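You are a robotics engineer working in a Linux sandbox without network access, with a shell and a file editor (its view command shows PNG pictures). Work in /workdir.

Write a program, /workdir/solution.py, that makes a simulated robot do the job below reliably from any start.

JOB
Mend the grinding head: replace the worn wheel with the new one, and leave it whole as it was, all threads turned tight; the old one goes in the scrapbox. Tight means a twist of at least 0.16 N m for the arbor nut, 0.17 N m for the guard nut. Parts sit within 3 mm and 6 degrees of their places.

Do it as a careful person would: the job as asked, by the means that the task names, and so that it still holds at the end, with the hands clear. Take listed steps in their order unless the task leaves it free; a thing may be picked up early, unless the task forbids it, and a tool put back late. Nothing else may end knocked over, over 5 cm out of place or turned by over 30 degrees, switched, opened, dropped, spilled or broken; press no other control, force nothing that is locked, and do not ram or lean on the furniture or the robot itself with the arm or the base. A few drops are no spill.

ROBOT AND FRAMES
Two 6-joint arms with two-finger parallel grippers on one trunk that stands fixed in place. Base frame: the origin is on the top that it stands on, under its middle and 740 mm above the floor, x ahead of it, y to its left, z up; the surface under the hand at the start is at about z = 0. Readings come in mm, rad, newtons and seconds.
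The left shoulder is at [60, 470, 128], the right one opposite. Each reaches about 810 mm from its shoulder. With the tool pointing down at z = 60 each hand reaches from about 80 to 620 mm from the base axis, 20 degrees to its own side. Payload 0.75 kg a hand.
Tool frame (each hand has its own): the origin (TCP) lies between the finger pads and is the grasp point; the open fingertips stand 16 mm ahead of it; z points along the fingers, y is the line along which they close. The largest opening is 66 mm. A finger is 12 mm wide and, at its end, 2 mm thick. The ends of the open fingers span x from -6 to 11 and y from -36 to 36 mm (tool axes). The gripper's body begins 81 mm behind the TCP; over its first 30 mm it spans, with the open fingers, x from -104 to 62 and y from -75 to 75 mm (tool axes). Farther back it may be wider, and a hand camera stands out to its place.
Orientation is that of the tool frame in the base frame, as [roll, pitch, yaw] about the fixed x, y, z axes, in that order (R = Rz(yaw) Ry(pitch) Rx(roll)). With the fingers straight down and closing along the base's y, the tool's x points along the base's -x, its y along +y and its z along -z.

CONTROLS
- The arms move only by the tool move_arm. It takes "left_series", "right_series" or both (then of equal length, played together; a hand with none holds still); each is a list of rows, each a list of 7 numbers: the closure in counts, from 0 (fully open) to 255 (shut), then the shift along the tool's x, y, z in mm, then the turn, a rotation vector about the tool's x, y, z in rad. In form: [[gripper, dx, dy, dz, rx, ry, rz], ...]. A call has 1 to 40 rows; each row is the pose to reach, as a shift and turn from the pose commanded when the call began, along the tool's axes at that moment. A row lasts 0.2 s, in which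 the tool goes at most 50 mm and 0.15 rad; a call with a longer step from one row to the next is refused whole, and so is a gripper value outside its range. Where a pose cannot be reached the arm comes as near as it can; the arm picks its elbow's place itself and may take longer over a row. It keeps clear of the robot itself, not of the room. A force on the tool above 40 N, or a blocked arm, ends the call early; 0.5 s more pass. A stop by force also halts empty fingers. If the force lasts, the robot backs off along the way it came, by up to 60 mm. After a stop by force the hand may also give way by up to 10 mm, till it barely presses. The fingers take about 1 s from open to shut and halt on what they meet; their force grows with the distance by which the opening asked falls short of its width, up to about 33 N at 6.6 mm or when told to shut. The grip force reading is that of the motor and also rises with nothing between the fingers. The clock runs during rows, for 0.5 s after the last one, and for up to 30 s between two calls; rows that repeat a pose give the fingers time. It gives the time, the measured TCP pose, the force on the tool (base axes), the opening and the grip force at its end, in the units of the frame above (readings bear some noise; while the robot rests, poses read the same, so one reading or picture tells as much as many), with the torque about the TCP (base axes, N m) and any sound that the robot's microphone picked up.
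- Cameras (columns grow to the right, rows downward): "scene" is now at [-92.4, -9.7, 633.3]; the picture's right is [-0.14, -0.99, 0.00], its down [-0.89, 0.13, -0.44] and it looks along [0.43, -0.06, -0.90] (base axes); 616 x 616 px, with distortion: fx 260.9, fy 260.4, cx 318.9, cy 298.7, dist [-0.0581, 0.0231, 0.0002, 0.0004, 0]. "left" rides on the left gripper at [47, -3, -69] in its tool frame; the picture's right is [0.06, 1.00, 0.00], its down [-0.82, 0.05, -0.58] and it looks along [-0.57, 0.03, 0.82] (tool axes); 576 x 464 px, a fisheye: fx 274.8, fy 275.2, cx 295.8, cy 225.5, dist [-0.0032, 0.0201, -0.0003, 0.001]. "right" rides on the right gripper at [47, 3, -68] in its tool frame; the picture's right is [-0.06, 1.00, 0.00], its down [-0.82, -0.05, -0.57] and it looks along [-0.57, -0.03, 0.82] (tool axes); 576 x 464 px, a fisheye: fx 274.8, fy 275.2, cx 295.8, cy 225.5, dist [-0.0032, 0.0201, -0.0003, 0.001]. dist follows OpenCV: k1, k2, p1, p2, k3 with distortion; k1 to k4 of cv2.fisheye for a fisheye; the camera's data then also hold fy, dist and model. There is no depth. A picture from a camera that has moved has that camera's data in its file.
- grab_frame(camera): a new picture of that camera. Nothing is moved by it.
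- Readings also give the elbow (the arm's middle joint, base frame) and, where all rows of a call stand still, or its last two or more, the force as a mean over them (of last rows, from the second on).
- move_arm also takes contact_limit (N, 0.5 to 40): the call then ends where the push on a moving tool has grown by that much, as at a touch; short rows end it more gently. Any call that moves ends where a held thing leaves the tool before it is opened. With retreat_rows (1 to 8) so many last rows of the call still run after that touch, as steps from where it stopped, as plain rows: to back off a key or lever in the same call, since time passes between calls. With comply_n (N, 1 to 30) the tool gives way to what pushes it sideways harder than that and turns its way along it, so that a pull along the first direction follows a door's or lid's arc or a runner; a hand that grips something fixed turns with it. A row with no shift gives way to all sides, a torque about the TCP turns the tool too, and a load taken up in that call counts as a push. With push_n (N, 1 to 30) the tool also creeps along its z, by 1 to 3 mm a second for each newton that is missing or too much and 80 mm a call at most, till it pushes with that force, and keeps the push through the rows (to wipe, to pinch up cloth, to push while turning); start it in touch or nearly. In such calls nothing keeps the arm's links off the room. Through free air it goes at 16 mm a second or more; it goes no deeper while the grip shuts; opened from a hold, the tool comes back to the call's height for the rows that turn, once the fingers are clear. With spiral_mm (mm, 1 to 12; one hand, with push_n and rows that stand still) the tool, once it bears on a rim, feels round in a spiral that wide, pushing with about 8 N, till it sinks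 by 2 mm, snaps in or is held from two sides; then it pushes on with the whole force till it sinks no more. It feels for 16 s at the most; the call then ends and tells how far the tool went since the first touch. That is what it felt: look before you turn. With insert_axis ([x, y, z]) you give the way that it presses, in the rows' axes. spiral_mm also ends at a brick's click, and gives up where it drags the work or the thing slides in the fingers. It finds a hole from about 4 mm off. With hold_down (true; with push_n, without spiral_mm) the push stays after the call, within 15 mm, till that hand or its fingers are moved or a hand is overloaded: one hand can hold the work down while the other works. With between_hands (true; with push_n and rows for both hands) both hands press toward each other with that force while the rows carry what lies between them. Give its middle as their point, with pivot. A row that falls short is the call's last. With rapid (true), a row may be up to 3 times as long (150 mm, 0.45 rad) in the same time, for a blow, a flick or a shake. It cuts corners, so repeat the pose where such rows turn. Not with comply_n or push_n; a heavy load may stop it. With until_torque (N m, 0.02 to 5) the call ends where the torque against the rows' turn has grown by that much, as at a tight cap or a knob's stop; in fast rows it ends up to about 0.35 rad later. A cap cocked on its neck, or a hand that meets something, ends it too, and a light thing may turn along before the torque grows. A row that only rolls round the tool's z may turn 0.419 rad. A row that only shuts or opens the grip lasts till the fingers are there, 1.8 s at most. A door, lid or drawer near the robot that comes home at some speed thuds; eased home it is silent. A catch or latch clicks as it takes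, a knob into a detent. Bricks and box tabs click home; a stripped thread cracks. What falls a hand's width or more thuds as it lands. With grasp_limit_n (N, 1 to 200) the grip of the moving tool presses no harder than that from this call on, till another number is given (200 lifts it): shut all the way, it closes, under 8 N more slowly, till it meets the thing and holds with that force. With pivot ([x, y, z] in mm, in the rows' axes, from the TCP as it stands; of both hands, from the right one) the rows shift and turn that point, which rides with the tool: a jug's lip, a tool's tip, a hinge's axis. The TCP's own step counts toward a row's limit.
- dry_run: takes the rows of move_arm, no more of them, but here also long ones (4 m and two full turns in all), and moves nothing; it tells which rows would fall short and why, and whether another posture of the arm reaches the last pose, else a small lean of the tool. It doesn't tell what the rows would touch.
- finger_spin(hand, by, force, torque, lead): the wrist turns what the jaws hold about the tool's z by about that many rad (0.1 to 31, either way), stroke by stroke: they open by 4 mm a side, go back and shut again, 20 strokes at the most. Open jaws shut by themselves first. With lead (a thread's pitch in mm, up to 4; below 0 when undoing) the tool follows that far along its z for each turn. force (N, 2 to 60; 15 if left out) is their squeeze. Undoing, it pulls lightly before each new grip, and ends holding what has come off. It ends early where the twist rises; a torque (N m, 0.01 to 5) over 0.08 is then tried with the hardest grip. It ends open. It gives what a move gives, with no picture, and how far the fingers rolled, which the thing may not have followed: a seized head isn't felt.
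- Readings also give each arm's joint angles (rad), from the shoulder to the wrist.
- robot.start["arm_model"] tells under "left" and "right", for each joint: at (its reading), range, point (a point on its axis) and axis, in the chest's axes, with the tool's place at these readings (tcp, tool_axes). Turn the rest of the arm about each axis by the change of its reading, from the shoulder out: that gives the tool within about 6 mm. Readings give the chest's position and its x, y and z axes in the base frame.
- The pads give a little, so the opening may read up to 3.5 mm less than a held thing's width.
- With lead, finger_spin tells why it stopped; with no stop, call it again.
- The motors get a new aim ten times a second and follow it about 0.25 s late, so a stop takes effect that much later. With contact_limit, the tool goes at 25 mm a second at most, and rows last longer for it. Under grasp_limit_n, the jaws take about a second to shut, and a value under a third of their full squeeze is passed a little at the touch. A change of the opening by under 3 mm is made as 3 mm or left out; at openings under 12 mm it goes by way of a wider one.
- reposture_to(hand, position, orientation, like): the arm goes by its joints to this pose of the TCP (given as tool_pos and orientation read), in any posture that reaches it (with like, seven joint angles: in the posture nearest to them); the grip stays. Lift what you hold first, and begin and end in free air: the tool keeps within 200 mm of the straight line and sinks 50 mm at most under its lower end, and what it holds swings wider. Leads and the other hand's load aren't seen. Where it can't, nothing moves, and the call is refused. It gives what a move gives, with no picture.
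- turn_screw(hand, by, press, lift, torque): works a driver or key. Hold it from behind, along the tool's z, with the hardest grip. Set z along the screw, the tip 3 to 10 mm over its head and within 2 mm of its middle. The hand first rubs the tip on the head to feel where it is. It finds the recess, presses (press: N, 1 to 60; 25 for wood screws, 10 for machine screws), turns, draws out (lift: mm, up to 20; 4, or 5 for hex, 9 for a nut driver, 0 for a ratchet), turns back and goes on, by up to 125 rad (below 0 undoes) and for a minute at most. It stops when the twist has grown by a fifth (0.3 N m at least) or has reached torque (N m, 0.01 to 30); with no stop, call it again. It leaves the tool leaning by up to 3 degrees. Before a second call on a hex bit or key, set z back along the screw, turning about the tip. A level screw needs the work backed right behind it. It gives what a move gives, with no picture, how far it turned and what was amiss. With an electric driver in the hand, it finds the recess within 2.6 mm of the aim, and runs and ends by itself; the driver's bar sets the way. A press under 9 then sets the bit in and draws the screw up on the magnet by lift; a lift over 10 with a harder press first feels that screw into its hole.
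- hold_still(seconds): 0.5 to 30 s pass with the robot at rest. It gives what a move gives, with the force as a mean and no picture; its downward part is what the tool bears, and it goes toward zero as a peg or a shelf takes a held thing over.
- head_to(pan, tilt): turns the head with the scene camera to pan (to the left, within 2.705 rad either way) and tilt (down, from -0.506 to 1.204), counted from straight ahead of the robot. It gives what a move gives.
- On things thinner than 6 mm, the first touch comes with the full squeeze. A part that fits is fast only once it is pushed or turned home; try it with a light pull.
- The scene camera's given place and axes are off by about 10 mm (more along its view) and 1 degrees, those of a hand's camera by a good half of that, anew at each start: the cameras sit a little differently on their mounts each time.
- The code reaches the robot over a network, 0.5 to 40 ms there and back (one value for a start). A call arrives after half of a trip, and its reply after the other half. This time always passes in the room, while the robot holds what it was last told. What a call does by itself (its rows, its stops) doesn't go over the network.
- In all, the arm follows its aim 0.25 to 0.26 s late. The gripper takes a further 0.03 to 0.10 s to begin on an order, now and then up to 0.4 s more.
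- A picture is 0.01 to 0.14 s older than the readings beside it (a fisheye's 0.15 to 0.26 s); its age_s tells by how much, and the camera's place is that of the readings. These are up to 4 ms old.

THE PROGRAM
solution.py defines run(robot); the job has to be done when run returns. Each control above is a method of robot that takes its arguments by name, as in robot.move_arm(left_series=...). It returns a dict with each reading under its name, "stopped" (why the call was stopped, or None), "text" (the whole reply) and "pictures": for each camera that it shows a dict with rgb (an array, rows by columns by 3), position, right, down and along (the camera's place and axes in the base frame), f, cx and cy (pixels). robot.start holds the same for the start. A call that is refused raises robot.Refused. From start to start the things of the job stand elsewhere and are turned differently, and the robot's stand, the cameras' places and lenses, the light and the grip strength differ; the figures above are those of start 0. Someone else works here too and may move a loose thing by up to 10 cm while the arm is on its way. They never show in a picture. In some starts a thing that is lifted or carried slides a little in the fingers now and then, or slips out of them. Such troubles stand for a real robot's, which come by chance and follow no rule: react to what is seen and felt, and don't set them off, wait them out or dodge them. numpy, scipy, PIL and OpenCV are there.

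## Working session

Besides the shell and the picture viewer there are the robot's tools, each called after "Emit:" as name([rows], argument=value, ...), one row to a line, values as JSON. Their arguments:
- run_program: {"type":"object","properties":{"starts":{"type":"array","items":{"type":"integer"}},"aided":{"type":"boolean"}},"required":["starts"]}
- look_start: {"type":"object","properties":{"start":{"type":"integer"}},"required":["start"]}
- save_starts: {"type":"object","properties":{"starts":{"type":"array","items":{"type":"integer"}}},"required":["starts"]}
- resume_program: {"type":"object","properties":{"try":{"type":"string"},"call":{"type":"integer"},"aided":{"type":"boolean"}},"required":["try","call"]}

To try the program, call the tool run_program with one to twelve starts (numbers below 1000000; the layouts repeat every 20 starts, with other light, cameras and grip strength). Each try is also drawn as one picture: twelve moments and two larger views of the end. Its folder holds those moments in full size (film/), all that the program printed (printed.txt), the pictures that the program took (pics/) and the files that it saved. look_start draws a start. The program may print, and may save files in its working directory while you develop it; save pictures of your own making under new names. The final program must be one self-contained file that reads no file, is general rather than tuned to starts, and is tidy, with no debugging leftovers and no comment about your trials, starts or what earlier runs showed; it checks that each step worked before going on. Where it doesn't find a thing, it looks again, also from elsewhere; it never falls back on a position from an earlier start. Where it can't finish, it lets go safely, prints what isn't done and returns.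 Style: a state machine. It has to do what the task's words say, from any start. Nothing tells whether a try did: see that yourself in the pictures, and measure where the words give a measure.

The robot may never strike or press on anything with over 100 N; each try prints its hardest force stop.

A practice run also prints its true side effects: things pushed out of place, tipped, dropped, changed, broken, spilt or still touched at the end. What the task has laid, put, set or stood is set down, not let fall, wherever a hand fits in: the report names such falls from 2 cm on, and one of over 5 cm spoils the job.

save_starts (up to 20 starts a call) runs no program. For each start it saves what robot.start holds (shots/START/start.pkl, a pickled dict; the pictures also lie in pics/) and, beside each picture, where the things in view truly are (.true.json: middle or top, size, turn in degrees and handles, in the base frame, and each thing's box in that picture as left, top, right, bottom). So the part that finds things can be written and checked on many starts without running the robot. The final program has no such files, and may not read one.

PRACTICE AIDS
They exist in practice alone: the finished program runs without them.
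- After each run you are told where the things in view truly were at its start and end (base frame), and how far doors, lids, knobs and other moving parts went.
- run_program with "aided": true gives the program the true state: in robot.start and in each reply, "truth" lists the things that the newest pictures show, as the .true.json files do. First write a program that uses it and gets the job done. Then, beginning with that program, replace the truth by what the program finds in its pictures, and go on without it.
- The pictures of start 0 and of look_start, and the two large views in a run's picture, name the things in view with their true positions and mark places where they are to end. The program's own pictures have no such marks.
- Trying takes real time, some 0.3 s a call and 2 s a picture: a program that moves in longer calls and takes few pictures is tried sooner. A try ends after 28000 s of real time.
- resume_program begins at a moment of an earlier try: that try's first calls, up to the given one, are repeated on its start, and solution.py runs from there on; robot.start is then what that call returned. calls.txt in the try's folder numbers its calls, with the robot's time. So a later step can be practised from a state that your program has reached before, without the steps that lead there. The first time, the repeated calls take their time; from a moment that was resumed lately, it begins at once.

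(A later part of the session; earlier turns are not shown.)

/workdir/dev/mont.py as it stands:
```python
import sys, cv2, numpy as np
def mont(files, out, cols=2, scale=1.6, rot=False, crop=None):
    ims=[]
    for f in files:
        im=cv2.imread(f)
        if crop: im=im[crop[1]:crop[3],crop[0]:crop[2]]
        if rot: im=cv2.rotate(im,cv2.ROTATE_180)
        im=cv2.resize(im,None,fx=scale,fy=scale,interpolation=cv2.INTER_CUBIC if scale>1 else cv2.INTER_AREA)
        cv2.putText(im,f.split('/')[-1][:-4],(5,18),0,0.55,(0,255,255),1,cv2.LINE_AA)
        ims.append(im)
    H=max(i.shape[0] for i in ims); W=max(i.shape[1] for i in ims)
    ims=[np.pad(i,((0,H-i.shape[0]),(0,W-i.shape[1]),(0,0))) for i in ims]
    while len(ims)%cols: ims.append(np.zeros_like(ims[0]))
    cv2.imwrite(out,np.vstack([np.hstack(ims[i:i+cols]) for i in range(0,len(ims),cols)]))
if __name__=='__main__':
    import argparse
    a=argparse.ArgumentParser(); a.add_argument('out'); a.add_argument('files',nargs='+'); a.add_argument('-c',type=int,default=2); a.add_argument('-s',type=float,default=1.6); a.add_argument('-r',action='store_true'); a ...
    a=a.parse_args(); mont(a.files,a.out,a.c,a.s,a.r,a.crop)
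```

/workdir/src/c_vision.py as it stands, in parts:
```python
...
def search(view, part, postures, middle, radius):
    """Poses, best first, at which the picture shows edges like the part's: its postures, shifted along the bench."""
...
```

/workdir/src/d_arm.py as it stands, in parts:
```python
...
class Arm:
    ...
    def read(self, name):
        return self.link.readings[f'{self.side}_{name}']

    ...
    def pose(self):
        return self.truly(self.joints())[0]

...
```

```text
   twist -2.22 -0.34 -0.6 [ -5.3  -8.3 100.6]
   STOPPED 555 stopped in row 4 (left hand): the torque grew by the amount asked; the commanded pose is now the measured one
   twist -2.14 -0.06 -1.1 [-11.2 -14.6 101.4]
   STOPPED 556 stopped in row 12 (left hand): the torque grew by the amount asked; the commanded pose is now the measured one
   twist 0.25 -0.01 -0.8 [-16.5 -13.1 101.8]
   twist 2.74 -0.02 0.3 [-17.4 -13.9 101. ]
   STOPPED 558 stopped in row 10 (left hand): the force on the tool passed its limit at 48 N (the readings are from after the stop); the commanded pose is now the me
arbor nut on: the left arm was stopped: stopped in row 10 (left hand): the force on the tool passed its limit at 48 N (the readings are from after the stop); the commanded pose is now the measured one
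Not done: arbor nut on, guard on, right guard nut on, left guard nut on, hands clear
END c558 real1123

start 10: the program ran to its end; ended at 458 s after 231 calls; force stops 0; side effects: arbor nut is still touched; picture: runs/012_start10/film.png
truly, at the start (base frame, mm): wheel guard middle [255.0, 65.0, 90.0], turned -90.0 degrees; new wheel middle [371.0, 97.0, 10.0], turned 112.0 degrees; guard nut middle [255.0, 139.0, 118.0], turned -90.0 degrees; guard nut middle [255.0, -9.0, 118.0], turned -90.0 degrees; worn wheel middle [255.0, 65.0, 55.0], turned -90.0 degrees; scrapbox top [332.0, -147.0, 4.0], turned 22.0 degrees; guard rest middle [341.0, 315.0, 42.0], turned -90.0 degrees; scrapbox middle [332.0, -147.0, 18.0], turned 22.0 degrees; guard board middle [305.0, 315.0, 9.0], turned -90.0 degrees; wheel change leaflet middle [562.0, 85.0, 133.0], turned -84.0 degrees
truly, at the end (base frame, mm): wheel guard middle [344.0, 315.0, 59.0], turned -90.0 degrees; new wheel middle [371.0, 97.0, 10.0], turned 112.0 degrees; outer flange middle [255.0, 65.0, 70.0], turned -90.0 degrees; arbor nut middle [367.0, 24.0, 50.0], turned -105.0 degrees; guard nut middle [157.0, 173.0, 9.0], turned -38.0 degrees; guard nut middle [156.0, -50.0, 9.0], turned -56.0 degrees; worn wheel middle [255.0, 65.0, 55.0], turned -90.0 degrees; scrapbox top [332.0, -147.0, 4.0], turned 22.0 degrees; scrapbox middle [332.0, -147.0, 18.0], turned 22.0 degrees; wheel change leaflet middle [562.0, 85.0, 133.0], turned -84.0 degrees; guard rest middle [341.0, 315.0, 42.0], turned -90.0 degrees; guard board middle [305.0, 315.0, 9.0], turned -90.0 degrees
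9 F[0.1, -0.8, -3.2] o26.6 d[-0.  -0.1 -0.1 -0.1  0.   0. ] anch0.48/186 
      arnu 43/54 [ 3.1 -0.4 10.3 -0.2  5.4  0.1] true-est[0.1 1.  0.5] tilt5 
  look35 c203 L[110.8 -41.   24.4] yaw91 tilt5.6 F[0.8, 0.3, 1.0] o26.6 d[-0.2 -0.1  0.4 -0.   0.   0.1] anch0.38/141 
      arnu 46/55 [ 3.1 -0.4 10.2 -0.3  5.2  0.1] true-est[-0.3  1.1  0.3] tilt4 
  lower over 5.9 16.2:16 16.3:10 L[110.3 -40.5  16.3] yaw91 tilt5.2 F[-0.6, 0.0, 10.3] o26.6
arbor nut off: the arbor nut does not come to rest where it should
== arbor nut off c207 t434.7 real516 cpu40
  look36 c208 L[110.5 -40.1  50.2] yaw91 tilt5.3 F[1.6, -2.9, -1.9] o26.6 d[-0.  -0.  -0.1 -0.   0.   0. ] anch0.45/188 
      arnu 44/53 [ 3.1 -0.3 10.3 -0.4  5.4  0.1] true-est[0.  1.1 1.7] tilt4 
  look37 c210 L[110.6 -39.8  21.8] yaw91 tilt5.1 F[-0.1, -1.1, 0.7] o26.6 d[-0.2 -0.1  0.3 -0.   0.   0.1] anch0.34/120 
      arnu 43/55 [ 3.4 -0.4 10.  -0.4  5.5  0.1] true-est[-0.1  1.  -0.4] tilt4 
  lower over 6.1 16.2:14 16.3:7 L[111.3 -39.7  16.3] yaw91 tilt5.7 F[-1.9, 3.2, 6.9] o26.6
arbor nut off: the arbor nut does not come to rest where it should
== arbor nut off c214 t441.5 real526 cpu40
  look38 c215 L[110.  -39.4  48.8] yaw91 tilt6.1 F[-0.1, 0.4, -3.6] o26.6 d[-0.  -0.1 -0.1 -0.1  0.1 -0. ] anch0.50/185 
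      arnu 43/53 [ 3.2 -0.3 10.2 -0.4  5.5  0.1] true-est[-0.4  0.5  1.9] tilt5 
  look39 c218 L[110.7 -40.7  21.7] yaw91 tilt5.5 F[0.5, -0.3, 1.0] o26.6 d[-0.2  0.   0.2 -0.   0.   0.1] anch0.37/123 
      arnu 40/53 [ 3.3 -0.4 10.  -0.5  5.5  0.1] true-est[-0.2  1.   0.8] tilt4 
  lower over 6.1 16.3:14 16.4:9 L[110.7 -40.5  16.4] yaw90 tilt5.4 F[0.2, -0.8, 8.7] o26.6
arbor nut off: the arbor nut does not come to rest where it should
== arbor nut off c222 t449.3 real536 cpu40
  look40 c223 L[110.5 -39.5  50.7] yaw90 tilt5.6 F[0.3, 0.4, -2.7] o26.6 d[ 0.1 -0.3  0.1 -0.1  0.  -0. ] anch0.51/195 
      arnu 47/55 [ 3.1 -0.3 10.3 -0.5  5.4  0.1] true-est[0.1 1.5 1.1] tilt4 
  look41 c227 L[111.7 -41.1  20.5] yaw90 tilt5.3 F[0.3, -0.7, 1.5] o26.6 d[-0.2 -0.   0.1 -0.   0.   0.1] anch0.38/109 
      arnu 40/52 [ 3.4 -0.3 10.  -0.4  5.7  0.1] true-est[-0.1  1.4  1. ] tilt4 
  lower over 5.9 16.1:12 16.2:5 L[111.5 -40.7  16.2] yaw90 tilt5.5 F[-2.3, 2.2, 5.0] o26.6
arbor nut off: the arbor nut does not come to rest where it should
Not done: arbor nut off, flange off, worn wheel in the scrapbox, new wheel on, flange on, arbor nut on, guard on, right guard nut on, left guard nut on, hands clear
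END c231 real548

start 11: the program ran to its end; ended at 399 s after 190 calls; force stops 1, the hardest at 49 N; side effects: wheel guard is still touched; picture: runs/012_start11/film.png
truly, at the start (base frame, mm): wheel guard middle [255.0, 15.0, 90.0], turned -90.0 degrees; new wheel middle [257.0, -162.0, 10.0], turned -136.0 degrees; guard nut middle [255.0, 89.0, 118.0], turned -90.0 degrees; guard nut middle [255.0, -59.0, 118.0], turned -90.0 degrees; worn wheel middle [255.0, 15.0, 55.0], turned -90.0 degrees; scrapbox top [258.0, -303.0, 4.0], turned -74.0 degrees; wheel change leaflet middle [504.0, -93.0, 133.0], turned -105.0 degrees; guard rest middle [341.0, 265.0, 42.0], turned -90.0 degrees; scrapbox middle [258.0, -303.0, 18.0], turned -74.0 degrees; guard board middle [305.0, 265.0, 9.0], turned -90.0 degrees
truly, at the end (base frame, mm): wheel guard middle [346.0, 285.0, 128.0], turned -85.0 degrees; new wheel middle [257.0, -162.0, 10.0], turned -136.0 degrees; outer flange middle [255.0, 15.0, 70.0], turned -90.0 degrees; arbor nut middle [255.0, 15.0, 84.0], turned -90.0 degrees; guard nut middle [155.0, 113.0, 9.0], turned -124.0 degrees; guard nut middle [154.0, -94.0, 9.0], turned 72.0 degrees; worn wheel middle [255.0, 15.0, 55.0], turned -90.0 degrees; scrapbox top [258.0, -303.0, 4.0], turned -74.0 degrees; guard rest middle [340.0, 269.0, 42.0], turned -91.0 degrees; guard board middle [305.0, 265.0, 9.0], turned -90.0 degrees; scrapbox middle [258.0, -303.0, 18.0], turned -74.0 degrees; wheel change leaflet middle [504.0, -93.0, 133.0], turned -105.0 degrees
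0. ] tilt0
guard off: the guard rest was not found under the hand
== guard off c177 t365.0 real539 cpu92
  look37 c178 L[ 94.2 259.4 165.9] yaw-1 tilt0.9 F[2.4, -2.2, -1.7] o25.1 d[ 0.1 -0.  -0.   0.  -0.   0. ] anch0.45/65 
      gure 88/112 [ 88.8 254.1  10.    0.    0.   -0. ] true-est[ 0.2 -0.1 -0. ] tilt0 
      gu 72/162 [ 1.3  0.3 24.1 -0.1 -2.2 -1.5] true-est[-1.9  8.7 -2. ] tilt16 
  look38 c179 L[ 94.1 259.4 165.9] yaw-1 tilt0.9 F[2.4, -2.2, -1.7] o25.1 d[ 0. -0. -0.  0. -0.  0.] anch0.44/65 
      gu 63/150 [ 1.3  0.3 24.1 -0.1 -2.2 -1.5] true-est[-1.8  9.7 -2. ] tilt16 NOT OK
guard off: the guard is not seen in the fingers
== guard off c179 t365.0 real546 cpu94
  look39 c181 L[ 90.4 253.6 167.1] yaw-2 tilt2.4 F[-2.5, 1.8, -3.3] o25.5 d[-0.1  0.2  0.  -0.   0.  -0.1] anch0.42/89 
      gure 46/58 [ 89.  254.6  10.    0.    0.   -1.4] true-est[ 0.  -0.7 -0. ] tilt0 
      gu 68/157 [ 1.3  0.3 24.1 -0.1 -2.2 -1.5] true-est[-0.2  9.  -1.2] tilt17 NOT OK
  recognise guard rest True [ 93.2 259.3  10.    0.1   0.   -0.8]  true-est[-4.2 -5.4 -0. ] tilt0
  look40 c184 L[ 94.8 257.8 167.8] yaw-2 tilt2.2 F[1.4, -1.0, -0.5] o25.5 d[ 0.1  0.1 -0.   0.  -0.   0. ] anch0.36/82 
      gure 66/114 [ 85.8 255.1  10.    0.1  -0.    3.1] true-est[ 3.2 -0.8 -0. ] tilt0 
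      gu 68/157 [ 1.3  0.3 24.1 -0.1 -2.2 -1.5] true-est[-0.8  8.9 -1.9] tilt17 NOT OK
  recognise guard rest True [ 93.2 259.2  10.    0.    0.   -0. ]  true-est[-4.2 -5.2 -0. ] tilt0
  look41 c187 L[ 94.8 259.4 167.9] yaw-1 tilt2.2 F[1.9, -1.4, -1.5] o25.5 d[-0.1  0.1  0.   0.   0.  -0. ] anch0.32/66 
      gure 102/242 [ 93.2 259.2  10.    0.    0.   -0. ] true-est[-4.2 -5.2 -0. ] tilt0 
      gu 67/156 [ 1.3  0.3 24.1 -0.1 -2.2 -1.5] true-est[-0.7  9.1 -1. ] tilt17 NOT OK
  recognise guard rest True [ 93.1 259.3  10.    0.    0.   -0.1]  true-est[-4.1 -5.2 -0. ] tilt0
  look42 c189 L[ 94.8 259.4 167.9] yaw-1 tilt2.3 F[1.9, -1.4, -1.5] o25.5 d[-0. -0.  0.  0.  0.  0.] anch0.33/67 
      gure 106/241 [ 82.  137.4  10.   -0.   -0.   -5.4] true-est[  7.  116.3   0. ] tilt0 
      gu 66/156 [ 1.3  0.3 24.1 -0.1 -2.2 -1.5] true-est[-1.7  9.1 -1. ] tilt17 NOT OK
  recognise guard rest True [ 92.8 259.4  10.    0.    0.   -0.9]  true-est[-3.8 -5.4 -0. ] tilt0
guard off: the guard rest was not found under the hand
Not done: guard off, arbor nut off, flange off, worn wheel in the scrapbox, new wheel on, flange on, arbor nut on, guard on, right guard nut on, left guard nut on, hands clear
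END c190 real603

start 15: the program ran to its end; ended at 480 s after 255 calls; force stops 0; side effects: outer flange is still touched; picture: runs/012_start15/film.png
truly, at the start (base frame, mm): wheel guard middle [205.0, 15.0, 90.0], turned -90.0 degrees; new wheel middle [290.0, -139.0, 10.0], turned -13.0 degrees; guard nut middle [205.0, 89.0, 118.0], turned -90.0 degrees; guard nut middle [205.0, -59.0, 118.0], turned -90.0 degrees; worn wheel middle [205.0, 15.0, 55.0], turned -90.0 degrees; scrapbox top [216.0, -280.0, 4.0], turned -69.0 degrees; guard rest middle [291.0, 265.0, 42.0], turned -90.0 degrees; scrapbox middle [216.0, -280.0, 18.0], turned -69.0 degrees; wheel change leaflet middle [536.0, -67.0, 133.0], turned -83.0 degrees; guard board middle [255.0, 265.0, 9.0], turned -90.0 degrees
truly, at the end (base frame, mm): wheel guard middle [294.0, 266.0, 59.0], turned -90.0 degrees; new wheel middle [290.0, -139.0, 10.0], turned -13.0 degrees; outer flange middle [330.0, -13.0, 27.0], turned -101.0 degrees; arbor nut middle [303.0, 44.0, 8.0], turned 167.0 degrees; guard nut middle [211.0, 192.0, 19.0], turned -134.0 degrees; guard nut middle [124.0, -120.0, 9.0], turned -116.0 degrees; worn wheel middle [205.0, 15.0, 55.0], turned -90.0 degrees; scrapbox top [216.0, -280.0, 4.0], turned -69.0 degrees; wheel change leaflet middle [536.0, -67.0, 133.0], turned -83.0 degrees; scrapbox middle [216.0, -280.0, 18.0], turned -69.0 degrees; guard rest middle [291.0, 265.0, 42.0], turned -90.0 degrees; guard board middle [255.0, 265.0, 9.0], turned -90.0 degrees
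-0.4 -0. ] true-est[0.2 0.  0.1] tilt0 
  look37 c230 L[  1.4  -1.6 112.8] yaw-50 tilt0.2 F[-0.4, -0.6, -2.5] o34.5 d[ 0.   0.1  0.  -0.  -0.  -0. ] anch0.77/291 
      fl 77/90 [ 2.4 -0.  18.5 -0.6 -0.3 -0. ] true-est[ 0.3 -0.3 -0.3] tilt0 
  look38 c232 L[132.7 -33.6  51. ] yaw-59 tilt0.8 F[1.5, -1.5, 0.5] o34.5 d[-0.2  1.  -0.  -0.  -0.  -0.1] anch0.38/73 
      fl 61/89 [ 2.6  0.1 18.4 -0.6 -0.1 -0. ] true-est[-0.2  0.4 -1.7] tilt1 
  look39 c236 L[128.2 -30.2  28.9] yaw-59 tilt0.6 F[0.5, -1.3, 0.9] o34.5 d[ 0.1 -0.3  0.3  0.   0.   0. ] anch0.34/54 
      fl 60/88 [-3.   0.2 25.1 -0.6 -7.1 -0.1] true-est[-3.4  4.2  6.2] tilt0 
  lower over -5.3 31.0:-1 27.0:-1 25.3:-1 23.8:-1 22.7:-0 23.8:-1 20.9:3 20.4:2 20.0:-1 20.0:10 19.9:1 L[129.2 -32.2  19.9] yaw-59 tilt6.8 F[-4.5, 8.0, 0.8] o34.2
flange off: the flange does not come to rest where it should
== flange off c250 t477.7 real583 cpu44
  look40 c251 L[127.8 -31.2  40. ] yaw-59 tilt7.6 F[-0.6, 3.1, -2.6] o34.2 d[ 0.1  0.3  0.1 -0.   0.  -0.1] anch0.34/78 
      fl 54/74 [ -3.4   0.   24.2  -0.6 -16.   -0.1] true-est[-2.2  3.8  5.5] tilt2 
flange off: the left arm does not reach that far
== flange off c251 t477.7 real585 cpu45
  look41 c252 L[127.8 -31.3  40. ] yaw-59 tilt7.6 F[-0.6, 3.1, -2.6] o34.2 d[-0.   0.1  0.   0.  -0.  -0. ] anch0.36/78 
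      fl 54/74 [ -3.4  -0.1  24.2  -0.5 -16.   -0.1] true-est[-2.1  4.   6.5] tilt2 
flange off: the left arm does not reach that far
== flange off c252 t477.7 real587 cpu45
  look42 c253 L[127.8 -31.3  40. ] yaw-59 tilt7.6 F[-0.6, 3.1, -2.6] o34.2 d[ 0.   0.1 -0.   0.  -0.  -0. ] anch0.30/78 
      fl 52/74 [ -3.4  -0.2  24.2  -0.4 -15.8  -0.1] true-est[-2.1  3.1  6.4] tilt2 
flange off: the left arm does not reach that far
== flange off c253 t477.7 real588 cpu45
  look43 c254 L[127.8 -31.3  40.1] yaw-59 tilt7.6 F[-0.6, 3.1, -2.6] o34.2 d[ 0.  0. -0.  0. -0. -0.] anch0.35/76 
      fl 52/74 [ -3.4  -0.2  24.1  -0.3 -16.   -0.1] true-est[-2.1  3.1  6.3] tilt2 
flange off: the left arm does not reach that far
== flange off c254 t477.7 real589 cpu46
  look44 c255 L[127.8 -31.3  40.1] yaw-59 tilt7.6 F[-0.6, 3.1, -2.6] o34.2 d[ 0.   0.1 -0.  -0.  -0.  -0. ] anch0.33/77 
      fl 55/75 [ -3.4  -0.3  24.4  -0.2 -15.3  -0. ] true-est[-2.   3.2  6.5] tilt2 
flange off: the left arm does not reach that far
Not done: flange off, worn wheel in the scrapbox, new wheel on, flange on, arbor nut on, guard on, right guard nut on, left guard nut on, hands clear
END c255 real591
```

```bash
cd /workdir; cat > dev/lg.sh <<'E'
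#!/bin/bash
# lg.sh run from-pattern lines
f=runs/$1/log.txt; [ -f $f ] || f=runs/$1/printed.txt
grep -m1 -A${3:-30} -- "$2" $f | sed -E 's/ d\[[^]]*\]//; s/\[ +/[/g; s/ +/ /g; s/; the commanded pose.*//; s/stopped in row/row/' | sed -E ':a;N;$!ba;s/ \n / | /g'
E
chmod +x dev/lg.sh; dev/lg.sh 012_start0 "== new wheel on" 62;  dev/lg.sh 012_start3 "== arbor nut on" 40
```

```text
== new wheel on c320 t678.4 real850 cpu128
 look56 c324 L[-125.3 -75.5 59.1] yaw-90 tilt0.2 F[0.7, -1.7, 1.5] o65.9 anch0.67/88 | newh 149/165 [-122.2 -72.5 -0.1 0. 0. -0. ] true-est[0.2 -0.5 0.3] tilt0 | look57 c327 L[-121.3 -74. 24.5] yaw-90 tilt0.2 F[-0.1, -1.6, 1.8] o65.9 anch0.15/33 | newh 133/161 [-122. -72.6 -0.1 -0. 0. -0. ] true-est[-0. -0.4 0.3] tilt0 | look58 c331 L[-122.3 -72.9 54.9] yaw-90 tilt0.5 F[-0.5, 0.5, -3.3] o54.2 anch0.62/81 | newh 108/146 [1.4 0. 17.1 -0.2 -0.9 0. ] true-est[0.3 -0.7 -0.6] tilt0 | look59 c333 L[-122.3 -72.7 57.8] yaw-90 tilt0.4 F[-0.5, -0.3, -3.3] o54.2 anch0.68/87 | newh 109/146 [1.5 0. 17. -0.3 -0.8 0. ] true-est[0.4 -1. -0.6] tilt0 | look60 c335 L[3. -1.1 113.8] yaw-50 tilt0.8 F[0.5, -0.4, 0.4] o54.2 anch0.72/220 | newh 109/143 [1.4 0. 17.2 -0.3 -0.9 0. ] true-est[0.1 -0.1 -1.5] tilt1 | look61 c338 L[1.2 -1.4 109.6] yaw-50 tilt1.2 F[-0.1, 0.5, -3.0] o54.2 anch0.77/219 | newh 107/143 [1.4 0. 17.2 -0.3 -0.9 0. ] true-est[-0.1 0.1 -1.2] tilt1 | lower over 1.2 108.0:-2 102.9:-1 99.2:-0 96.5:-0 93.1:0 89.9:3 85.7:2 83.1:0 80.0:1 76.2:1 72.6:0 69.2:1 65.8:2 63.9:1 63.4:10 63.4:6 L[0.9 -1.3 63.4] yaw-50 tilt1.0 F[2.4, 1.4, 6.2] o54.2
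 look62 c357 L[-0.5 -2.5 91.2] yaw-50 tilt0.8 F[0.3, 0.7, -2.8] o64.3 anch0.75/285 | newh 121/122 [-0.2 -0.3 45.1 -0.2 -0.4 -0. ] true-est[0.3 0.3 0.1] tilt0 
== flange on c357 t723.1 real895 cpu130
 look63 c360 L[-105.2 37.4 50. ] yaw-159 tilt0.2 F[0.2, -0.6, 1.2] o64.3 anch0.64/66 | fl 89/108 [-105. 37.7 -0.4 0.1 0. -159.4] true-est[-0. 0.3 1.4] tilt0 | look64 c363 L[-106.5 37.2 23.8] yaw-160 tilt0.3 F[1.5, -0.1, 1.7] o52.3 anch0.64/31 | fl 88/108 [-104.9 38. -0.5 0.1 0.1 -159.4] true-est[-0.1 -0. 1.5] tilt0 | look65 c367 L[-108.9 37.9 46.3] yaw-159 tilt0.3 F[-0.7, 0.2, -2.9] o34.4 anch0.58/54 | fl 67/87 [2.9 0.1 16.5 0.2 0.7 0. ] true-est[0.2 0.1 0.1] tilt0 | look66 c369 L[-3.9 -1.3 111.9] yaw-130 tilt0.7 F[0.1, -0.9, 1.2] o34.4 anch0.87/233 | fl 74/82 [3.8 -0. 15.2 -0.1 2.3 0. ] true-est[-0.3 -0.4 -1.6] tilt1 | look67 c373 L[-1.7 -2.5 107.7] yaw-130 tilt2.3 F[1.9, -3.4, -1.5] o34.4 anch0.79/232 | fl 70/86 [3.9 -0. 15.1 -0.2 2.6 0. ] true-est[-0.3 -0.1 -1.5] tilt2 | lower over 1.8 105.4:-0 103.3:2 100.3:1 96.4:0 91.2:1 87.1:0 85.8:0 82.6:1 82.1:7 82.0:10 L[-2. -2.2 82. ] yaw-130 tilt2.8 F[0.5, -0.9, 10.3] o34.2
 look68 c386 L[-2.9 -2.9 100.3] yaw-130 tilt3.0 F[0.2, 0.2, -1.9] o44.3 anch0.75/285 | fl 56/94 [-0. -0.1 65.9 0. 0.1 0. ] true-est[0. 0.1 -0.9] tilt0 
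== arbor nut on c386 t756.7 real932 cpu132
 look69 c389 L[108.4 -6. 56.1] yaw-49 tilt0.4 F[0.9, -0.5, 1.5] o65.9 anch0.34/126 | arnu 67/86 [104.5 -5.1 -0.2 0. -0. 31.2] true-est[0.4 0.1 -0.6] tilt0 | look70 c392 L[106.9 -6.4 27.1] yaw-49 tilt0.1 F[1.8, -0.3, 1.4] o46.1 anch0.17/67 | arnu 72/87 [104.8 -5.1 -0.3 0. -0. 31.2] true-est[0.1 0.1 -0.4] tilt0 | look71 c397 L[104.7 -7.3 55.8] yaw-48 tilt0.1 F[0.0, -0.6, -3.2] o28.5 anch0.44/146 | arnu 58/65 [2.8 0. 20.8 -0.2 -0.1 0. ] true-est[0.1 -0.7 0.3] tilt0 | look72 c399 L[104.5 -6.8 58.3] yaw-48 tilt0.1 F[0.5, -0.3, -2.3] o28.5 anch0.46/154 | arnu 55/65 [2.7 0. 20.9 -0.2 -0.2 0. ] true-est[-0.7 -0.2 -0.2] tilt0 | look73 c401 L[0. -3.4 119.8] yaw-60 tilt0.4 F[1.3, -0.4, 0.4] o28.5 anch0.81/304 | arnu 50/63 [2.6 0. 21. -0.1 -0.5 0. ] true-est[0.3 0.2 0.4] tilt1 | look74 c403 L[1. -2.5 113.3] yaw-60 tilt0.7 F[0.3, -0.8, -0.3] o28.5 anch0.84/296 | arnu 56/64 [2.7 0. 21. -0.2 -0.3 0. ] true-est[0.3 0.2 0.9] tilt1 | lower over -0.5 109.9:-0 106.8:0 104.8:7 104.8:9 L[1.3 -2.3 104.8] yaw-61 tilt0.5 F[-0.9, 0.2, 8.7] o28.5
 look75 c410 L[2.3 -2.2 125.1] yaw-61 tilt0.3 F[-0.4, 0.2, -2.9] o38.4 anch0.72/338 | arnu 72/79 [-0.2 0.2 84. -0.3 -0. 0. ] true-est[0.1 -0.2 0.2] tilt0 | look76 c413 L[-0.9 0.7 123.7] yaw93 tilt0.2 F[1.6, -2.0, 0.5] o46.4 anch0.79/337 | arnu 82/88 [-0.2 0. 83.6 -1.3 -0. -0. ] true-est[0.1 -0.2 0.6] tilt0 | look77 c415 L[-0.3 -0.4 108.2] yaw93 tilt0.3 F[0.2, -0.1, 1.2] o46.4 anch0.80/327 | arnu 83/91 [-0.2 -0.4 84.4 -0.5 -0.1 0. ] true-est[0.1 0.3 -0.2] tilt0 | twist 2.74 0.04 0.0 [-0.4 -0. 104.6]
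 twist 2.74 0.01 1.9 [-1.3 1. 102.9]
 twist 2.74 0.04 4.4 [-0.9 0.8 101.9]
 twist 2.74 0.04 0.3 [-1.2 0.9 100.4]
 twist 2.75 0.05 -0.2 [-1.4 0.8 99.2]
 twist 2.74 0.04 1.5 [-1.2 1.2 98. ]
 STOPPED 436 row 22 (left hand): the torque grew by the amount asked
 twist 1.85 -0.22 4.5 [-1.2 0.1 96.6]
 STOPPED 437 row 3 (left hand): the torque grew by the amount asked
 twist 1.91 -0.22 0.5 [-1.2 0.1 96.6]
 STOPPED 438 row 3 (left hand): the torque grew by the amount asked
 twist 1.96 -0.3 -1.0 [-1.2 0.3 96.6]
 STOPPED 439 row 3 (left hand): the torque grew by the amount asked
== arbor nut on c393 t682.7 real781 cpu58
 look72 c396 L[103.8 -13.9 58.3] yaw-60 tilt0.1 F[0.3, -1.4, 1.6] o66.1 anch0.08/75 | arnu 62/84 [103.7 -11.6 -0.2 0. 0. 29.6] true-est[-0.8 -0.5 -0.6] tilt0 | look73 c398 L[104. -13.1 24.8] yaw-61 tilt0.1 F[0.1, -1.1, 1.4] o45.8 anch0.00/29 | arnu 66/85 [103.2 -11.6 -0.3 0.1 0. 29.6] true-est[-0.3 -0.5 -0.4] tilt0 | look74 c405 L[103.9 -12.7 57. ] yaw-61 tilt0.1 F[0.2, 0.2, -3.4] o29.0 anch0.12/85 | arnu 54/66 [1.9 0. 21.4 -0.3 -0.2 0. ] true-est[-0.9 0.1 -0.4] tilt0 | look75 c407 L[105. -13.2 59.1] yaw-60 tilt0.2 F[-0.5, -0.2, -4.0] o29.0 anch0.14/87 | arnu 56/66 [1.8 0. 21.4 -0.3 -0.3 0. ] true-est[-1.1 -0.3 -0.5] tilt0 | look76 c409 L[2.3 -2.3 122.5] yaw-70 tilt0.4 F[0.9, -0.3, 1.3] o29.0 anch0.73/255 | arnu 55/64 [2.6 0.1 20.8 0.4 2.9 -0. ] true-est[0.3 -0.8 -0.4] tilt0 | look77 c415 L[0.7 -1. 115.5] yaw-70 tilt2.8 F[-0.9, 1.4, -3.0] o29.0 anch0.79/248 | arnu 60/64 [2.6 -0. 20.8 0.7 2.9 -0. ] true-est[-0.4 -0.5 -0.3] tilt3 | lower over 0.4 112.2:0 110.2:3 105.7:11 105.6:12 L[0.6 -1.1 105.6] yaw-70 tilt3.1 F[-0.5, 0.2, 11.7] o29.0
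 look78 c424 L[0.2 -0.4 124.8] yaw-70 tilt3.1 F[0.0, 1.6, -2.1] o38.1 anch0.70/327 | arnu 74/85 [-0.1 0.2 84.3 0.8 0.4 0. ] true-est[-0.1 -0.1 -0. ] tilt0 | look79 c427 L[0.1 0.1 125. ] yaw94 tilt0.6 F[0.2, -0.4, -0.1] o45.8 anch0.73/330 | arnu 70/81 [-0.2 0. 84.1 0.8 0.5 0. ] true-est[-0. 0.1 0.2] tilt0 | look80 c429 L[-0.1 -0.2 109.5] yaw94 tilt0.5 F[0.7, -1.1, 1.9] o45.8 anch0.76/318 | arnu 72/85 [-0.1 -0.1 84.2 0.2 0. 0. ] true-est[0. 0.1 0.1] tilt0 | twist 2.74 0.04 -0.4 [-0.4 0. 106.3]
 twist 2.73 0.04 0.7 [-1.3 0.8 104.6]
 twist 2.74 0.07 0.4 [-1.4 1. 104.4]
 twist 2.74 0.05 -0.6 [-0.9 0.7 104.3]
 twist 2.74 0.08 4.1 [-1.5 1.1 104.3]
 twist 2.74 0.03 0.0 [-0.9 0.5 103.2]
 STOPPED 452 row 23 (left hand): the torque grew by the amount asked
 twist 2.45 -0.17 -0.2 [-1. 0.5 103.2]
 STOPPED 453 row 4 (left hand): the torque grew by the amount asked
 twist 2.5 -0.2 0.1 [-0.9 0.4 103.2]
 STOPPED 454 row 3 (left hand): the torque grew by the amount asked
 twist 2.55 -0.23 0.1 [-0.9 0.6 103.2]
 STOPPED 455 row 3 (left hand): the torque grew by the amount asked
 twist 2.6 -0.27 0.5 [-0.8 0.6 103.2]
 STOPPED 456 row 3 (left hand): the torque grew by the amount asked
 twist 2.64 -0.27 0.0 [-0.8 0.6 103.2]
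 STOPPED 457 row 3 (left hand): the torque grew by the amount asked
 twist 2.67 -0.29 -0.8 [-0.8 0.6 103.2]
 STOPPED 458 row 3 (left hand): the torque grew by the amount asked
 twist 2.7 -0.23 -0.1 [-0.8 0.6 103.2]
 STOPPED 459 row 3 (left hand): the torque grew by the amount asked
```

```bash
cd /workdir; cat > dev/lg.py <<'E'
import sys, re, os
run, pat = sys.argv[1:3]; n = int(sys.argv[3]) if len(sys.argv) > 3 else 20; skip = int(sys.argv[4]) if len(sys.argv) > 4 else 0
f = f'/workdir/runs/{run}/log.txt'; f = f if os.path.exists(f) else f'/workdir/runs/{run}/printed.txt'
s = open(f).read().replace(' \n      ', ' | '); s = re.sub(r' d\[[^]]*\]', '', s); s = re.sub(r'\[ +', '[', s); s = re.sub(r' +', ' ', s); s = re.sub(r'; the commanded pose.*', '', s).replace('stopped in row', 'row').replace(' ]', ']').replace('true-est', 'te').replace('-0. ', '0 ').replace(' 0. ', ' 0 ')
L = s.split('\n')
if n == 0: print('\n'.join(l for l in L if re.search(pat, l)))
else:
    i = next(i for i, l in enumerate(L) if re.search(pat, l)); print('\n'.join(L[i + skip:i + skip + n]))
E
rm dev/lg.sh; echo S1; python3 dev/lg.py 012_start1 "== right guard nut off" 14; echo S10;  python3 dev/lg.py 012_start10 "== arbor nut off" 10; echo S11; python3 dev/lg.py 012_start11 "== guard off" 16; echo S6; python3 dev/lg.py 012_start6 "== guard off" 22
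```

```text
S1
== right guard nut off c67 t157.2 real240 cpu24
 look10 c70 R[4.6 -85.4 174.9] yaw0 tilt1.2 F[2.8, 6.6, 1.5] o66.1 anch0.86/339 
 look11 c72 R[0.4 -79.7 180.7] yaw52 tilt0.4 F[-0.9, -0.8, -2.9] o66.1 anch0.88/334 
 look12 c75 R[-1. -73.7 156.3] yaw-90 tilt0.1 F[2.0, 5.4, 1.8] o39.9 anch0.82/111 | rigunu 33/51 [0 -74.1 109.8 0.3 0 -0.] te[0. 0.1 0.1] tilt0 
 look13 c77 R[0.3 -73.7 130.6] yaw-91 tilt0.1 F[0.3, 0.6, 1.2] o39.9 anch0.86/91 | rigunu 37/62 [-0.1 -74. 110.1 0.9 0 -0.] te[0. 0.1 -0.2] tilt0 
 look14 c103 R[0.9 -72.4 145.] yaw-135 tilt0.6 F[-0.2, 0.6, -3.2] o21.0 anch0.76/172 | rigunu 22/37 [2.2 0.1 10.2 -0.5 5.3 0.1] te[-0.9 -0.6 0.1] tilt0 
 look15 c105 R[94.4 -124.6 53.6] yaw59 tilt6.0 F[1.3, 1.2, 1.4] o21.0 anch0.51/91 | rigunu 31/40 [2.2 0.1 10.2 -0.6 5.5 0.1] te[-0.8 1.6 -0.3] tilt5 
 look16 c107 R[95.1 -123.6 19.1] yaw59 tilt6.1 F[0.9, 1.7, 1.2] o21.0 anch0.44/44 | rigunu 37/41 [1.1 0.1 11. -0.5 1.4 -0.] te[-0.8 1.1 0.9] tilt5 
 lower over 5.2 16.3:14 16.3:9 R[92.7 -123.8 16.3] yaw60 tilt1.6 F[-0.7, -1.8, 9.2] o21.0
right guard nut off: the right guard nut does not come to rest where it should
== right guard nut off c112 t282.9 real376 cpu39
 look17 c113 R[92.5 -124. 49.7] yaw60 tilt1.6 F[-0.2, 0.6, -2.8] o21.0 anch0.48/89 | rigunu 39/41 [1.2 0.1 10.9 -0.4 1.5 -0.] te[-1. 0.8 0.1] tilt1 
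 look18 c115 R[92.6 -123.3 21.7] yaw60 tilt1.6 F[1.5, 0.6, 0.6] o21.0 anch0.50/50 | rigunu 39/41 [1.2 0.1 11. -0.5 1.6 -0.] te[-0.1 1.1 0.1] tilt1 
 lower over 5.6 16.5:8 16.6:3 R[92.8 -124.8 16.6] yaw60 tilt1.9 F[-2.6, -2.5, 2.7] o21.0
S10
== arbor nut off c151 t321.7 real400 cpu35
 look27 c155 L[0. 1.1 120.8] yaw139 tilt0.2 F[0.6, -1.2, 0.9] o45.9 anch0.50/404 | arnu 72/87 [-0.4 -0.2 74.3 -0.6 -0.5 -0.] te[0.4 0.1 1.] tilt0 
 look28 c158 L[-0.1 -0.3 94.4] yaw139 tilt0.2 F[0.5, -0.1, 2.3] o45.9 anch0.52/374 | arnu 79/91 [-0.2 -0.3 74.7 -0.8 -0.4 -0.] te[0.2 0.2 0.6] tilt0 
 look29 c184 L[1.2 -1.9 110.5] yaw94 tilt0.7 F[0.7, -2.1, -1.2] o26.6 anch0.74/297 | arnu 45/56 [1.7 0 11.7 1.3 3.8 0.] te[-0.1 -0.1 0.5] tilt1 
 look30 c186 L[112.8 -42.4 52.8] yaw90 tilt3.4 F[1.2, -0.7, 1.7] o26.6 anch0.52/218 | arnu 44/56 [2.5 -0.2 11. 0.9 4.8 0.] te[0.2 1. 0.5] tilt2 
 look31 c189 L[111.5 -41.3 21.3] yaw90 tilt5.1 F[0.4, -0.6, 1.0] o26.6 anch0.28/131 | arnu 40/51 [2.9 -0.2 10.9 0.6 5.5 0.1] te[0.4 1. 0.] tilt4 
 lower over 5.6 16.7:9 16.7:4 L[111.9 -41.6 16.7] yaw91 tilt5.2 F[-4.6, 6.8, 3.5] o26.6
arbor nut off: the arbor nut does not come to rest where it should
== arbor nut off c193 t420.8 real496 cpu39
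 look32 c194 L[111. -40.7 47.9] yaw91 tilt5.7 F[0.4, 0.2, -2.5] o26.6 anch0.48/191 | arnu 44/54 [2.8 -0.2 10.7 0.3 5.3 0.1] te[-0.1 0.4 0.3] tilt4 
S11
== guard off c123 t277.0 real371 cpu35
 look18 c127 L[2.5 0.4 159.7] yaw-0 tilt0.4 F[1.7, -4.6, 0.4] o66.1 anch0.79/163 | gu 161/188 [0 -0.1 106. -0.2 -0.2 -0.2] te[-0.2 0.2 -1.2] tilt0 
 look19 c129 L[2. -1.7 133.7] yaw-0 tilt0.3 F[-0.9, 2.2, 0.0] o41.0 anch0.69/170 | gu 174/191 [0. 0 103.9 0.2 -0.3 -0.2] te[-0.3 -0.1 0.9] tilt0 
 look20 c134 L[2.7 0.7 147.4] yaw-0 tilt0.2 F[-0.8, -1.6, -4.6] o23.6 anch0.76/190 | gu 137/139 [2.4 0 21.6 -0.5 0.2 -0.1] te[-0.4 0.1 -1.] tilt1 
 look21 c136 L[2.9 1.2 150.5] yaw-0 tilt0.3 F[-0.8, -0.4, -4.3] o23.6 anch0.72/192 | gu 134/137 [2.4 0 21.6 -0.5 0.2 -0.1] te[-0.4 -0.5 -0.1] tilt1 
 look22 c138 L[97.7 257.6 167.1] yaw0 tilt0.6 F[0.4, 0.2, 0.3] o23.9 anch0.56/54 | gure 88/153 [85.4 266.8 10. 0 0 4.3] te[4.6 -16.4 0.] tilt0 | gu 127/139 [2.3 -0.1 21.6 -0.6 0.4 -0.2] te[0.4 -1.2 -1.7] tilt0 
 look23 c140 L[86.9 267.4 166.2] yaw4 tilt0.9 F[1.5, -0.9, -1.4] o23.9 anch0.51/51 | gure 46/63 [88.7 266.1 10. 0 -0.1 1.7] te[1.3 -16. 0.] tilt0 | gu 131/139 [2.2 -0.1 21.6 -0.6 0.3 -0.2] te[0 -0.9 -1.8] tilt0 
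 look24 c141 L[86.9 267.5 166.2] yaw4 tilt0.9 F[1.5, -0.9, -1.4] o23.9 anch0.46/51 | gu 129/139 [2.2 -0.1 21.6 -0.6 0.3 -0.1] te[-0.1 -0.9 -1.7] tilt0 
 STOPPED 143 row 6 (left hand): the force on the tool passed its limit at 49 N (the readings are from after the stop)
guard off: the left arm was stopped: row 6 (left hand): the force on the tool passed its limit at 49 N (the readings are from after the stop)
== guard off c143 t309.5 real408 cpu39
 look25 c145 L[90.9 264.7 175.3] yaw2 tilt2.3 F[-3.4, 2.3, -2.7] o25.5 anch0.46/60 | gure 81/98 [89.2 254. 10. 0 -0.1 -1.9] te[-0.2 -0.1 0.] tilt0 | gu 63/150 [2.2 -0.1 21.6 -0.6 0.3 -0.1] te[1.2 9.3 -4.8] tilt15 NOT OK
 recognise guard rest True [93.4 259.4 10. 0 0. -0.1] te[-4.4 -5.4 -0.] tilt0
 look26 c148 L[97.3 257.5 169.3] yaw-1 tilt1.0 F[0.3, 0.4, -0.5] o25.1 anch0.46/62 | gure 114/144 [88.4 254.5 10. 0 0 -0.9] te[0.6 -0.5 -0.] tilt0 | gu 68/157 [2.2 -0.1 21.6 -0.6 0.3 -0.1] te[1.5 9. -3.9] tilt16 NOT OK
 recognise guard rest True [93.5 259.5 10. 0 0. -0.2] te[-4.5 -5.5 -0.] tilt0
 look27 c151 L[93.6 260. 162.2] yaw-0 tilt0.5 F[1.0, -0.2, -0.4] o25.1 anch0.51/61 | gure 83/135 [85.5 255.1 10. 0 0 3.] te[3.5 -0.9 0.] tilt0 | gu 63/154 [2.2 -0.1 21.6 -0.6 0.3 -0.1] te[1.5 9.2 -3.8] tilt16 NOT OK
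S6
== guard off c121 t282.3 real381 cpu31
 look17 c125 L[2.6 -0.4 157.1] yaw-0 tilt0.7 F[0.5, -0.9, 2.4] o66.0 anch0.73/158 | gu 157/176 [0.1 -0.2 105.7 -0.1 -0.1 -0.] te[-0.3 0.2 -0.9] tilt0 
 look18 c127 L[2.7 -1.2 132.1] yaw-0 tilt0.6 F[0.7, -2.4, 1.3] o41.0 anch0.76/153 | gu 148/168 [0.1 -0.1 105.8 -0.1 -0.3 -0.2] te[-0.3 0.1 -1.] tilt0 
 look19 c133 L[1.9 0.6 149.9] yaw-0 tilt0.7 F[-0.1, -0.2, -4.3] o25.0 anch0.77/163 | gu 126/131 [2.2 -0.1 23.4 -0.2 0.6 -0.] te[-0.5 0.1 -0.6] tilt1 
 look20 c135 L[1.8 1.2 154.9] yaw-0 tilt0.7 F[-0.2, 0.2, -4.5] o25.0 anch0.76/163 | gu 126/130 [2.2 -0.1 23.4 -0.2 0.6 -0.] te[-0.4 0.4 -0.6] tilt1 
 look21 c137 L[98.9 257.2 170.8] yaw-0 tilt0.7 F[0.1, -0.3, -0.1] o25.0 anch0.38/5 | gure 69/145 [27.3 159.7 10. 0 0 13.7] te[62.6 91.3 0.] tilt0 | gu 126/136 [2.6 -0.1 24.4 -0.1 2.6 0.] te[0.9 0.2 -0.6] tilt2 
 look22 c139 L[27.1 160.2 167.8] yaw14 tilt2.5 F[0.0, 0.4, 0.1] o25.0 anch0.75/212 | gure 79/176 [-36.9 212.9 10. 0 0 1.3] te[126.9 37.2 0.] tilt0 | gu 128/131 [3.2 0 25.1 -0.1 4.6 0.1] te[-0.7 0.4 -0.7] tilt2 
 look23 c141 L[-37.4 213.6 168.4] yaw1 tilt5.0 F[0.2, 0.1, 0.8] o25.0 anch0.73/244 | gure 35/60 [-35.4 210.3 10. 0 0 0.9] te[125.4 39.7 0.] tilt0 | gu 125/131 [3.3 0 25.1 -0.1 4.8 0.1] te[-0.7 -0.3 -2.3] tilt0 
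 look24 c142 L[-37.5 213.6 168.4] yaw1 tilt4.9 F[0.2, 0.1, 0.8] o25.0 anch0.28/243 | gu 123/131 [3.3 -0.1 25.1 -0.1 4.8 0.1] te[-0.6 -0.3 -3.2] tilt0 
 look25 c148 L[-34.4 209.3 108.9] yaw1 tilt4.8 F[-0.6, -0.6, 0.4] o25.0 anch0.51/126 | gu 129/132 [3.3 -0.1 25.1 0 4.8 0.1] te[-0.6 -1. -1.8] tilt0 
 lower over -2.4 101.6:-0 99.4:1 97.0:9 96.8:11 L[-35.4 210.6 96.8] yaw1 tilt4.8 F[-1.4, 1.4, 10.6] o25.0
 look26 c156 L[-34.9 212.3 128.2] yaw1 tilt5.1 F[0.3, 0.7, -1.9] o33.0 anch0.59/218 | gu 187/210 [-36.8 210.9 73.6 0 0 0.6] te[0.7 -1. -3.7] tilt0 
== arbor nut off c156 t338.8 real448 cpu40
 look27 c160 L[0.2 -1.1 124.2] yaw138 tilt0.5 F[0.0, -0.8, 1.4] o46.0 anch0.49/364 | arnu 64/82 [-0.5 -0.1 74.1 -0.5 -0.7 -0.] te[0.5 0 1.1] tilt0 
 look28 c162 L[-0.2 1.3 94.3] yaw137 tilt0.2 F[0.2, -0.2, 1.1] o46.0 anch0.46/316 | arnu 55/89 [-0.2 -0.2 74.2 -0.8 -0.4 -0.] te[0.2 0.1 1.1] tilt0 
 look29 c193 L[2.1 0.3 113.3] yaw93 tilt0.1 F[-0.3, -0.4, -2.8] o28.2 anch0.65/257 | arnu 50/63 [0.2 -0.1 20.7 0.7 -0.5 -0.] te[-0.1 -0.1 1.6] tilt0 
 look30 c195 L[1.9 0.5 114.5] yaw93 tilt0.1 F[-0.4, 0.3, -3.3] o28.2 anch0.61/257 | arnu 53/62 [0.3 -0.1 20.6 0.7 -0.3 -0.] te[0. -0.3 1.3] tilt0 
 look31 c197 L[106.6 8.3 59.2] yaw91 tilt0.6 F[0.5, -1.5, 1.5] o28.2 anch0.55/65 | arnu 52/64 [0.3 -0.1 20.5 0.5 -0.5 -0.] te[0.5 -1. 1.5] tilt1 
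 look32 c200 L[105.5 7.1 28.6] yaw91 tilt1.1 F[0.6, -1.1, 0.7] o28.2 anch0.09/24 | arnu 51/64 [0.5 -0.1 20.3 0.4 -0.1 -0.] te[0.6 -0.6 1.9] tilt1 
 lower over -2.5 22.9:1 18.0:4 17.7:14 17.8:14 L[104.9 5.6 17.8] yaw91 tilt0.5 F[0.8, -0.3, 14.4] o28.2
 look33 c207 L[104.8 6.6 38.7] yaw91 tilt0.6 F[-0.1, 0.9, -2.5] o38.2 anch0.55/32 | arnu 52/85 [106.1 4.6 -0.1 0 0 -0.] te[-1.2 0.4 -0.7] tilt0 
== flange off c207 t443.7 real553 cpu43
```

```bash
cd /workdir; for s in 0 1 2 3 4 5 6 7 8 10 11 15; do echo "-- $s"; python3 dev/lg.py 012_start$s "^[a-z ]+: |left the tool" 0 | grep -v "passed its limit" | uniq | head -5 | cut -c1-110; done
```

```text
-- 0
 STOPPED 116 row 6 (right hand): the held thing left the tool
right guard nut off: the right hand lost what it held
worn wheel in the scrapbox: the scrapbox was not found under the hand
 STOPPED 467 row 4 (left hand): the held thing left the tool
-- 1
right guard nut off: the right guard nut does not come to rest where it should
-- 2
flange on: there is no room for the hand to set the flange down
-- 3
-- 4
 STOPPED 105 row 32 (right hand): the held thing left the tool
right guard nut off: the right hand lost what it held
right guard nut off: the right guard nut is out of reach
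-- 5
 STOPPED 439 row 4 (right hand): the held thing left the tool
-- 6
 STOPPED 582 row 4 (left hand): the held thing left the tool
-- 7
arbor nut on: the fingers did not close on the arbor nut
 STOPPED 594 row 3 (left hand): the held thing left the tool
arbor nut on: the left arm was stopped: row 3 (left hand): the held thing left the tool
-- 8
 STOPPED 414 row 2 (left hand): the held thing left the tool
-- 10
arbor nut off: the arbor nut does not come to rest where it should
-- 11
guard off: the guard rest was not found under the hand
guard off: the guard is not seen in the fingers
guard off: the guard rest was not found under the hand
-- 15
flange off: the flange does not come to rest where it should
flange off: the left arm does not reach that far
```

```bash
cd /workdir; python3 dev/mont.py view/a.png runs/012_start11/v022.jpg runs/012_start6/v021.jpg runs/012_start6/v023.jpg runs/012_start3/v021.jpg runs/012_start15/v039.jpg runs/012_start2/v056.jpg -c 3 -s 0.45; python3 dev/lg.py 012_start0 "== right guard nut off" 14;  python3 dev/lg.py 012_start0 "== worn wheel" 24 | cut -c1-170 | tail -14
```

```text
== right guard nut off c75 t165.1 real249 cpu19
 look10 c78 R[6.5 -100.5 175.7] yaw-2 tilt1.8 F[3.1, 6.0, 1.3] o65.9 anch0.85/373 
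 look11 c80 R[-0.8 -81.4 177.4] yaw52 tilt0.3 F[-2.3, -5.3, -1.2] o65.9 anch0.86/282 
 look12 c83 R[0.3 -72.9 151.5] yaw-90 tilt0.8 F[1.8, 4.2, 1.3] o40.0 anch0.76/120 | rigunu 45/60 [0 -73.9 109.3 0.5 -0.1 -0.] te[0. 0 0.5] tilt0 
 look13 c86 R[0.1 -73.3 130.2] yaw-91 tilt0.1 F[-1.2, 1.0, 3.0] o40.0 anch0.79/92 | rigunu 39/61 [-0.1 -73.9 110. 0.9 -0.2 0.] te[0.1 0 -0.2] tilt0 
 look14 c114 R[-0.2 -73.6 150.4] yaw-135 tilt0.3 F[-0.4, -0.7, -2.3] o22.6 anch0.75/214 | rigunu 34/46 [1.8 -0.1 19.2 -1. 1.5 -0.] te[0.2 0.3 1.7] tilt0 
 STOPPED 116 row 6 (right hand): the held thing left the tool
right guard nut off: the right hand lost what it held
== right guard nut off c116 t281.8 real368 cpu31
 recognise right guard nut True [87. -125.2 0 0 0 -0.] te[7. -3.8 0.8] tilt0
 look15 c120 R[91.9 -122.4 68.6] yaw-20 tilt1.4 F[0.9, 0.9, 1.2] o65.9 anch0.54/49 | rigunu 56/69 [92.7 -128.1 -0.1 0 0. -0.] te[1.3 -0.9 0.9] tilt0 
 look16 c123 R[94. -128.6 27.4] yaw-20 tilt0.2 F[1.1, 1.0, 1.5] o40.0 anch0.24/13 | rigunu 66/74 [92.4 -127.6 -0.1 0 0. -0.] te[1.6 -1.4 0.9] tilt0 
 look17 c133 R[95.3 -125.1 57.4] yaw-20 tilt0.4 F[-0.8, -0.2, -2.2] o22.4 anch0.29/27 | rigunu 42/47 [1.4 -0.2 22.6 -0.3 0.5 0.] te[1. -0.1 1.1] tilt0 
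 look18 c134 R[95.3 -125.1 57.4] yaw-20 tilt0.4 F[-0.8, -0.2, -2.2] o22.4 anch0.32/26 | rigunu 44/48 [1.4 -0.2 22.6 -0.5 0.7 0.] te[1. -0.1 1.1] tilt0 
 look46 c273 R[-44. -259.4 71.1] yaw31 tilt0.7 F[-0.1, -0.6, 0.8] o55.0 anch0.00/0 | sc 70/181 [-44.4 -258.8 0 0 0. 71.] te[10.4 -9.2 0.5] tilt0 | wowh 141/145 [1.8 0.1 2
 recognise scrapbox False [-44.4 -258.8 0 0 0. 71.] 
 recognise scrapbox True [-46.4 -258.5 0 0 0 72.7] te[12.4 -9.5 0.5] tilt0
 look47 c280 R[-46. -256.3 67.6] yaw33 tilt0.4 F[-0.1, 0.1, 0.7] o54.9 anch0.00/0 | sc 77/184 [-46.4 -258.5 0 0 0 72.7] te[12.4 -9.5 0.5] tilt0 | wowh 136/144 [1.9 0.2 19
 recognise scrapbox False [-46.4 -258.5 0 0 0 72.7] 
 recognise scrapbox True [-45.5 -258.2 0 0 0. 71.9] te[11.5 -9.8 0.5] tilt0
worn wheel in the scrapbox: the scrapbox was not found under the hand
== worn wheel in the scrapbox c285 t585.7 real712 cpu84
 look48 c287 R[-45.3 -257.5 67.2] yaw32 tilt0.8 F[-0.1, 0.1, 0.5] o54.9 anch0.00/0 | sc 67/181 [-45.5 -258.2 0 0 0. 71.9] te[11.5 -9.8 0.5] tilt0 | wowh 132/143 [1.8 0.1 
 recognise scrapbox False [-45.5 -258.2 0 0 0. 71.9] 
 recognise scrapbox True [-46. -258.2 0 0 0 72.] te[12. -9.8 0.5] tilt0
 look49 c293 R[-45.3 -258.3 67.9] yaw32 tilt0.6 F[1.0, 0.6, 0.2] o54.9 anch0.00/0 | sc 78/193 [-46. -258.2 0 0 0 72.] te[12. -9.8 0.5] tilt0 | wowh 138/147 [1.8 0.1 20. -
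 recognise scrapbox False [-46. -258.2 0 0 0 72.] 
 recognise scrapbox True [-46.1 -258.6 0 0 0 72.7] te[12.1 -9.4 0.5] tilt0
```

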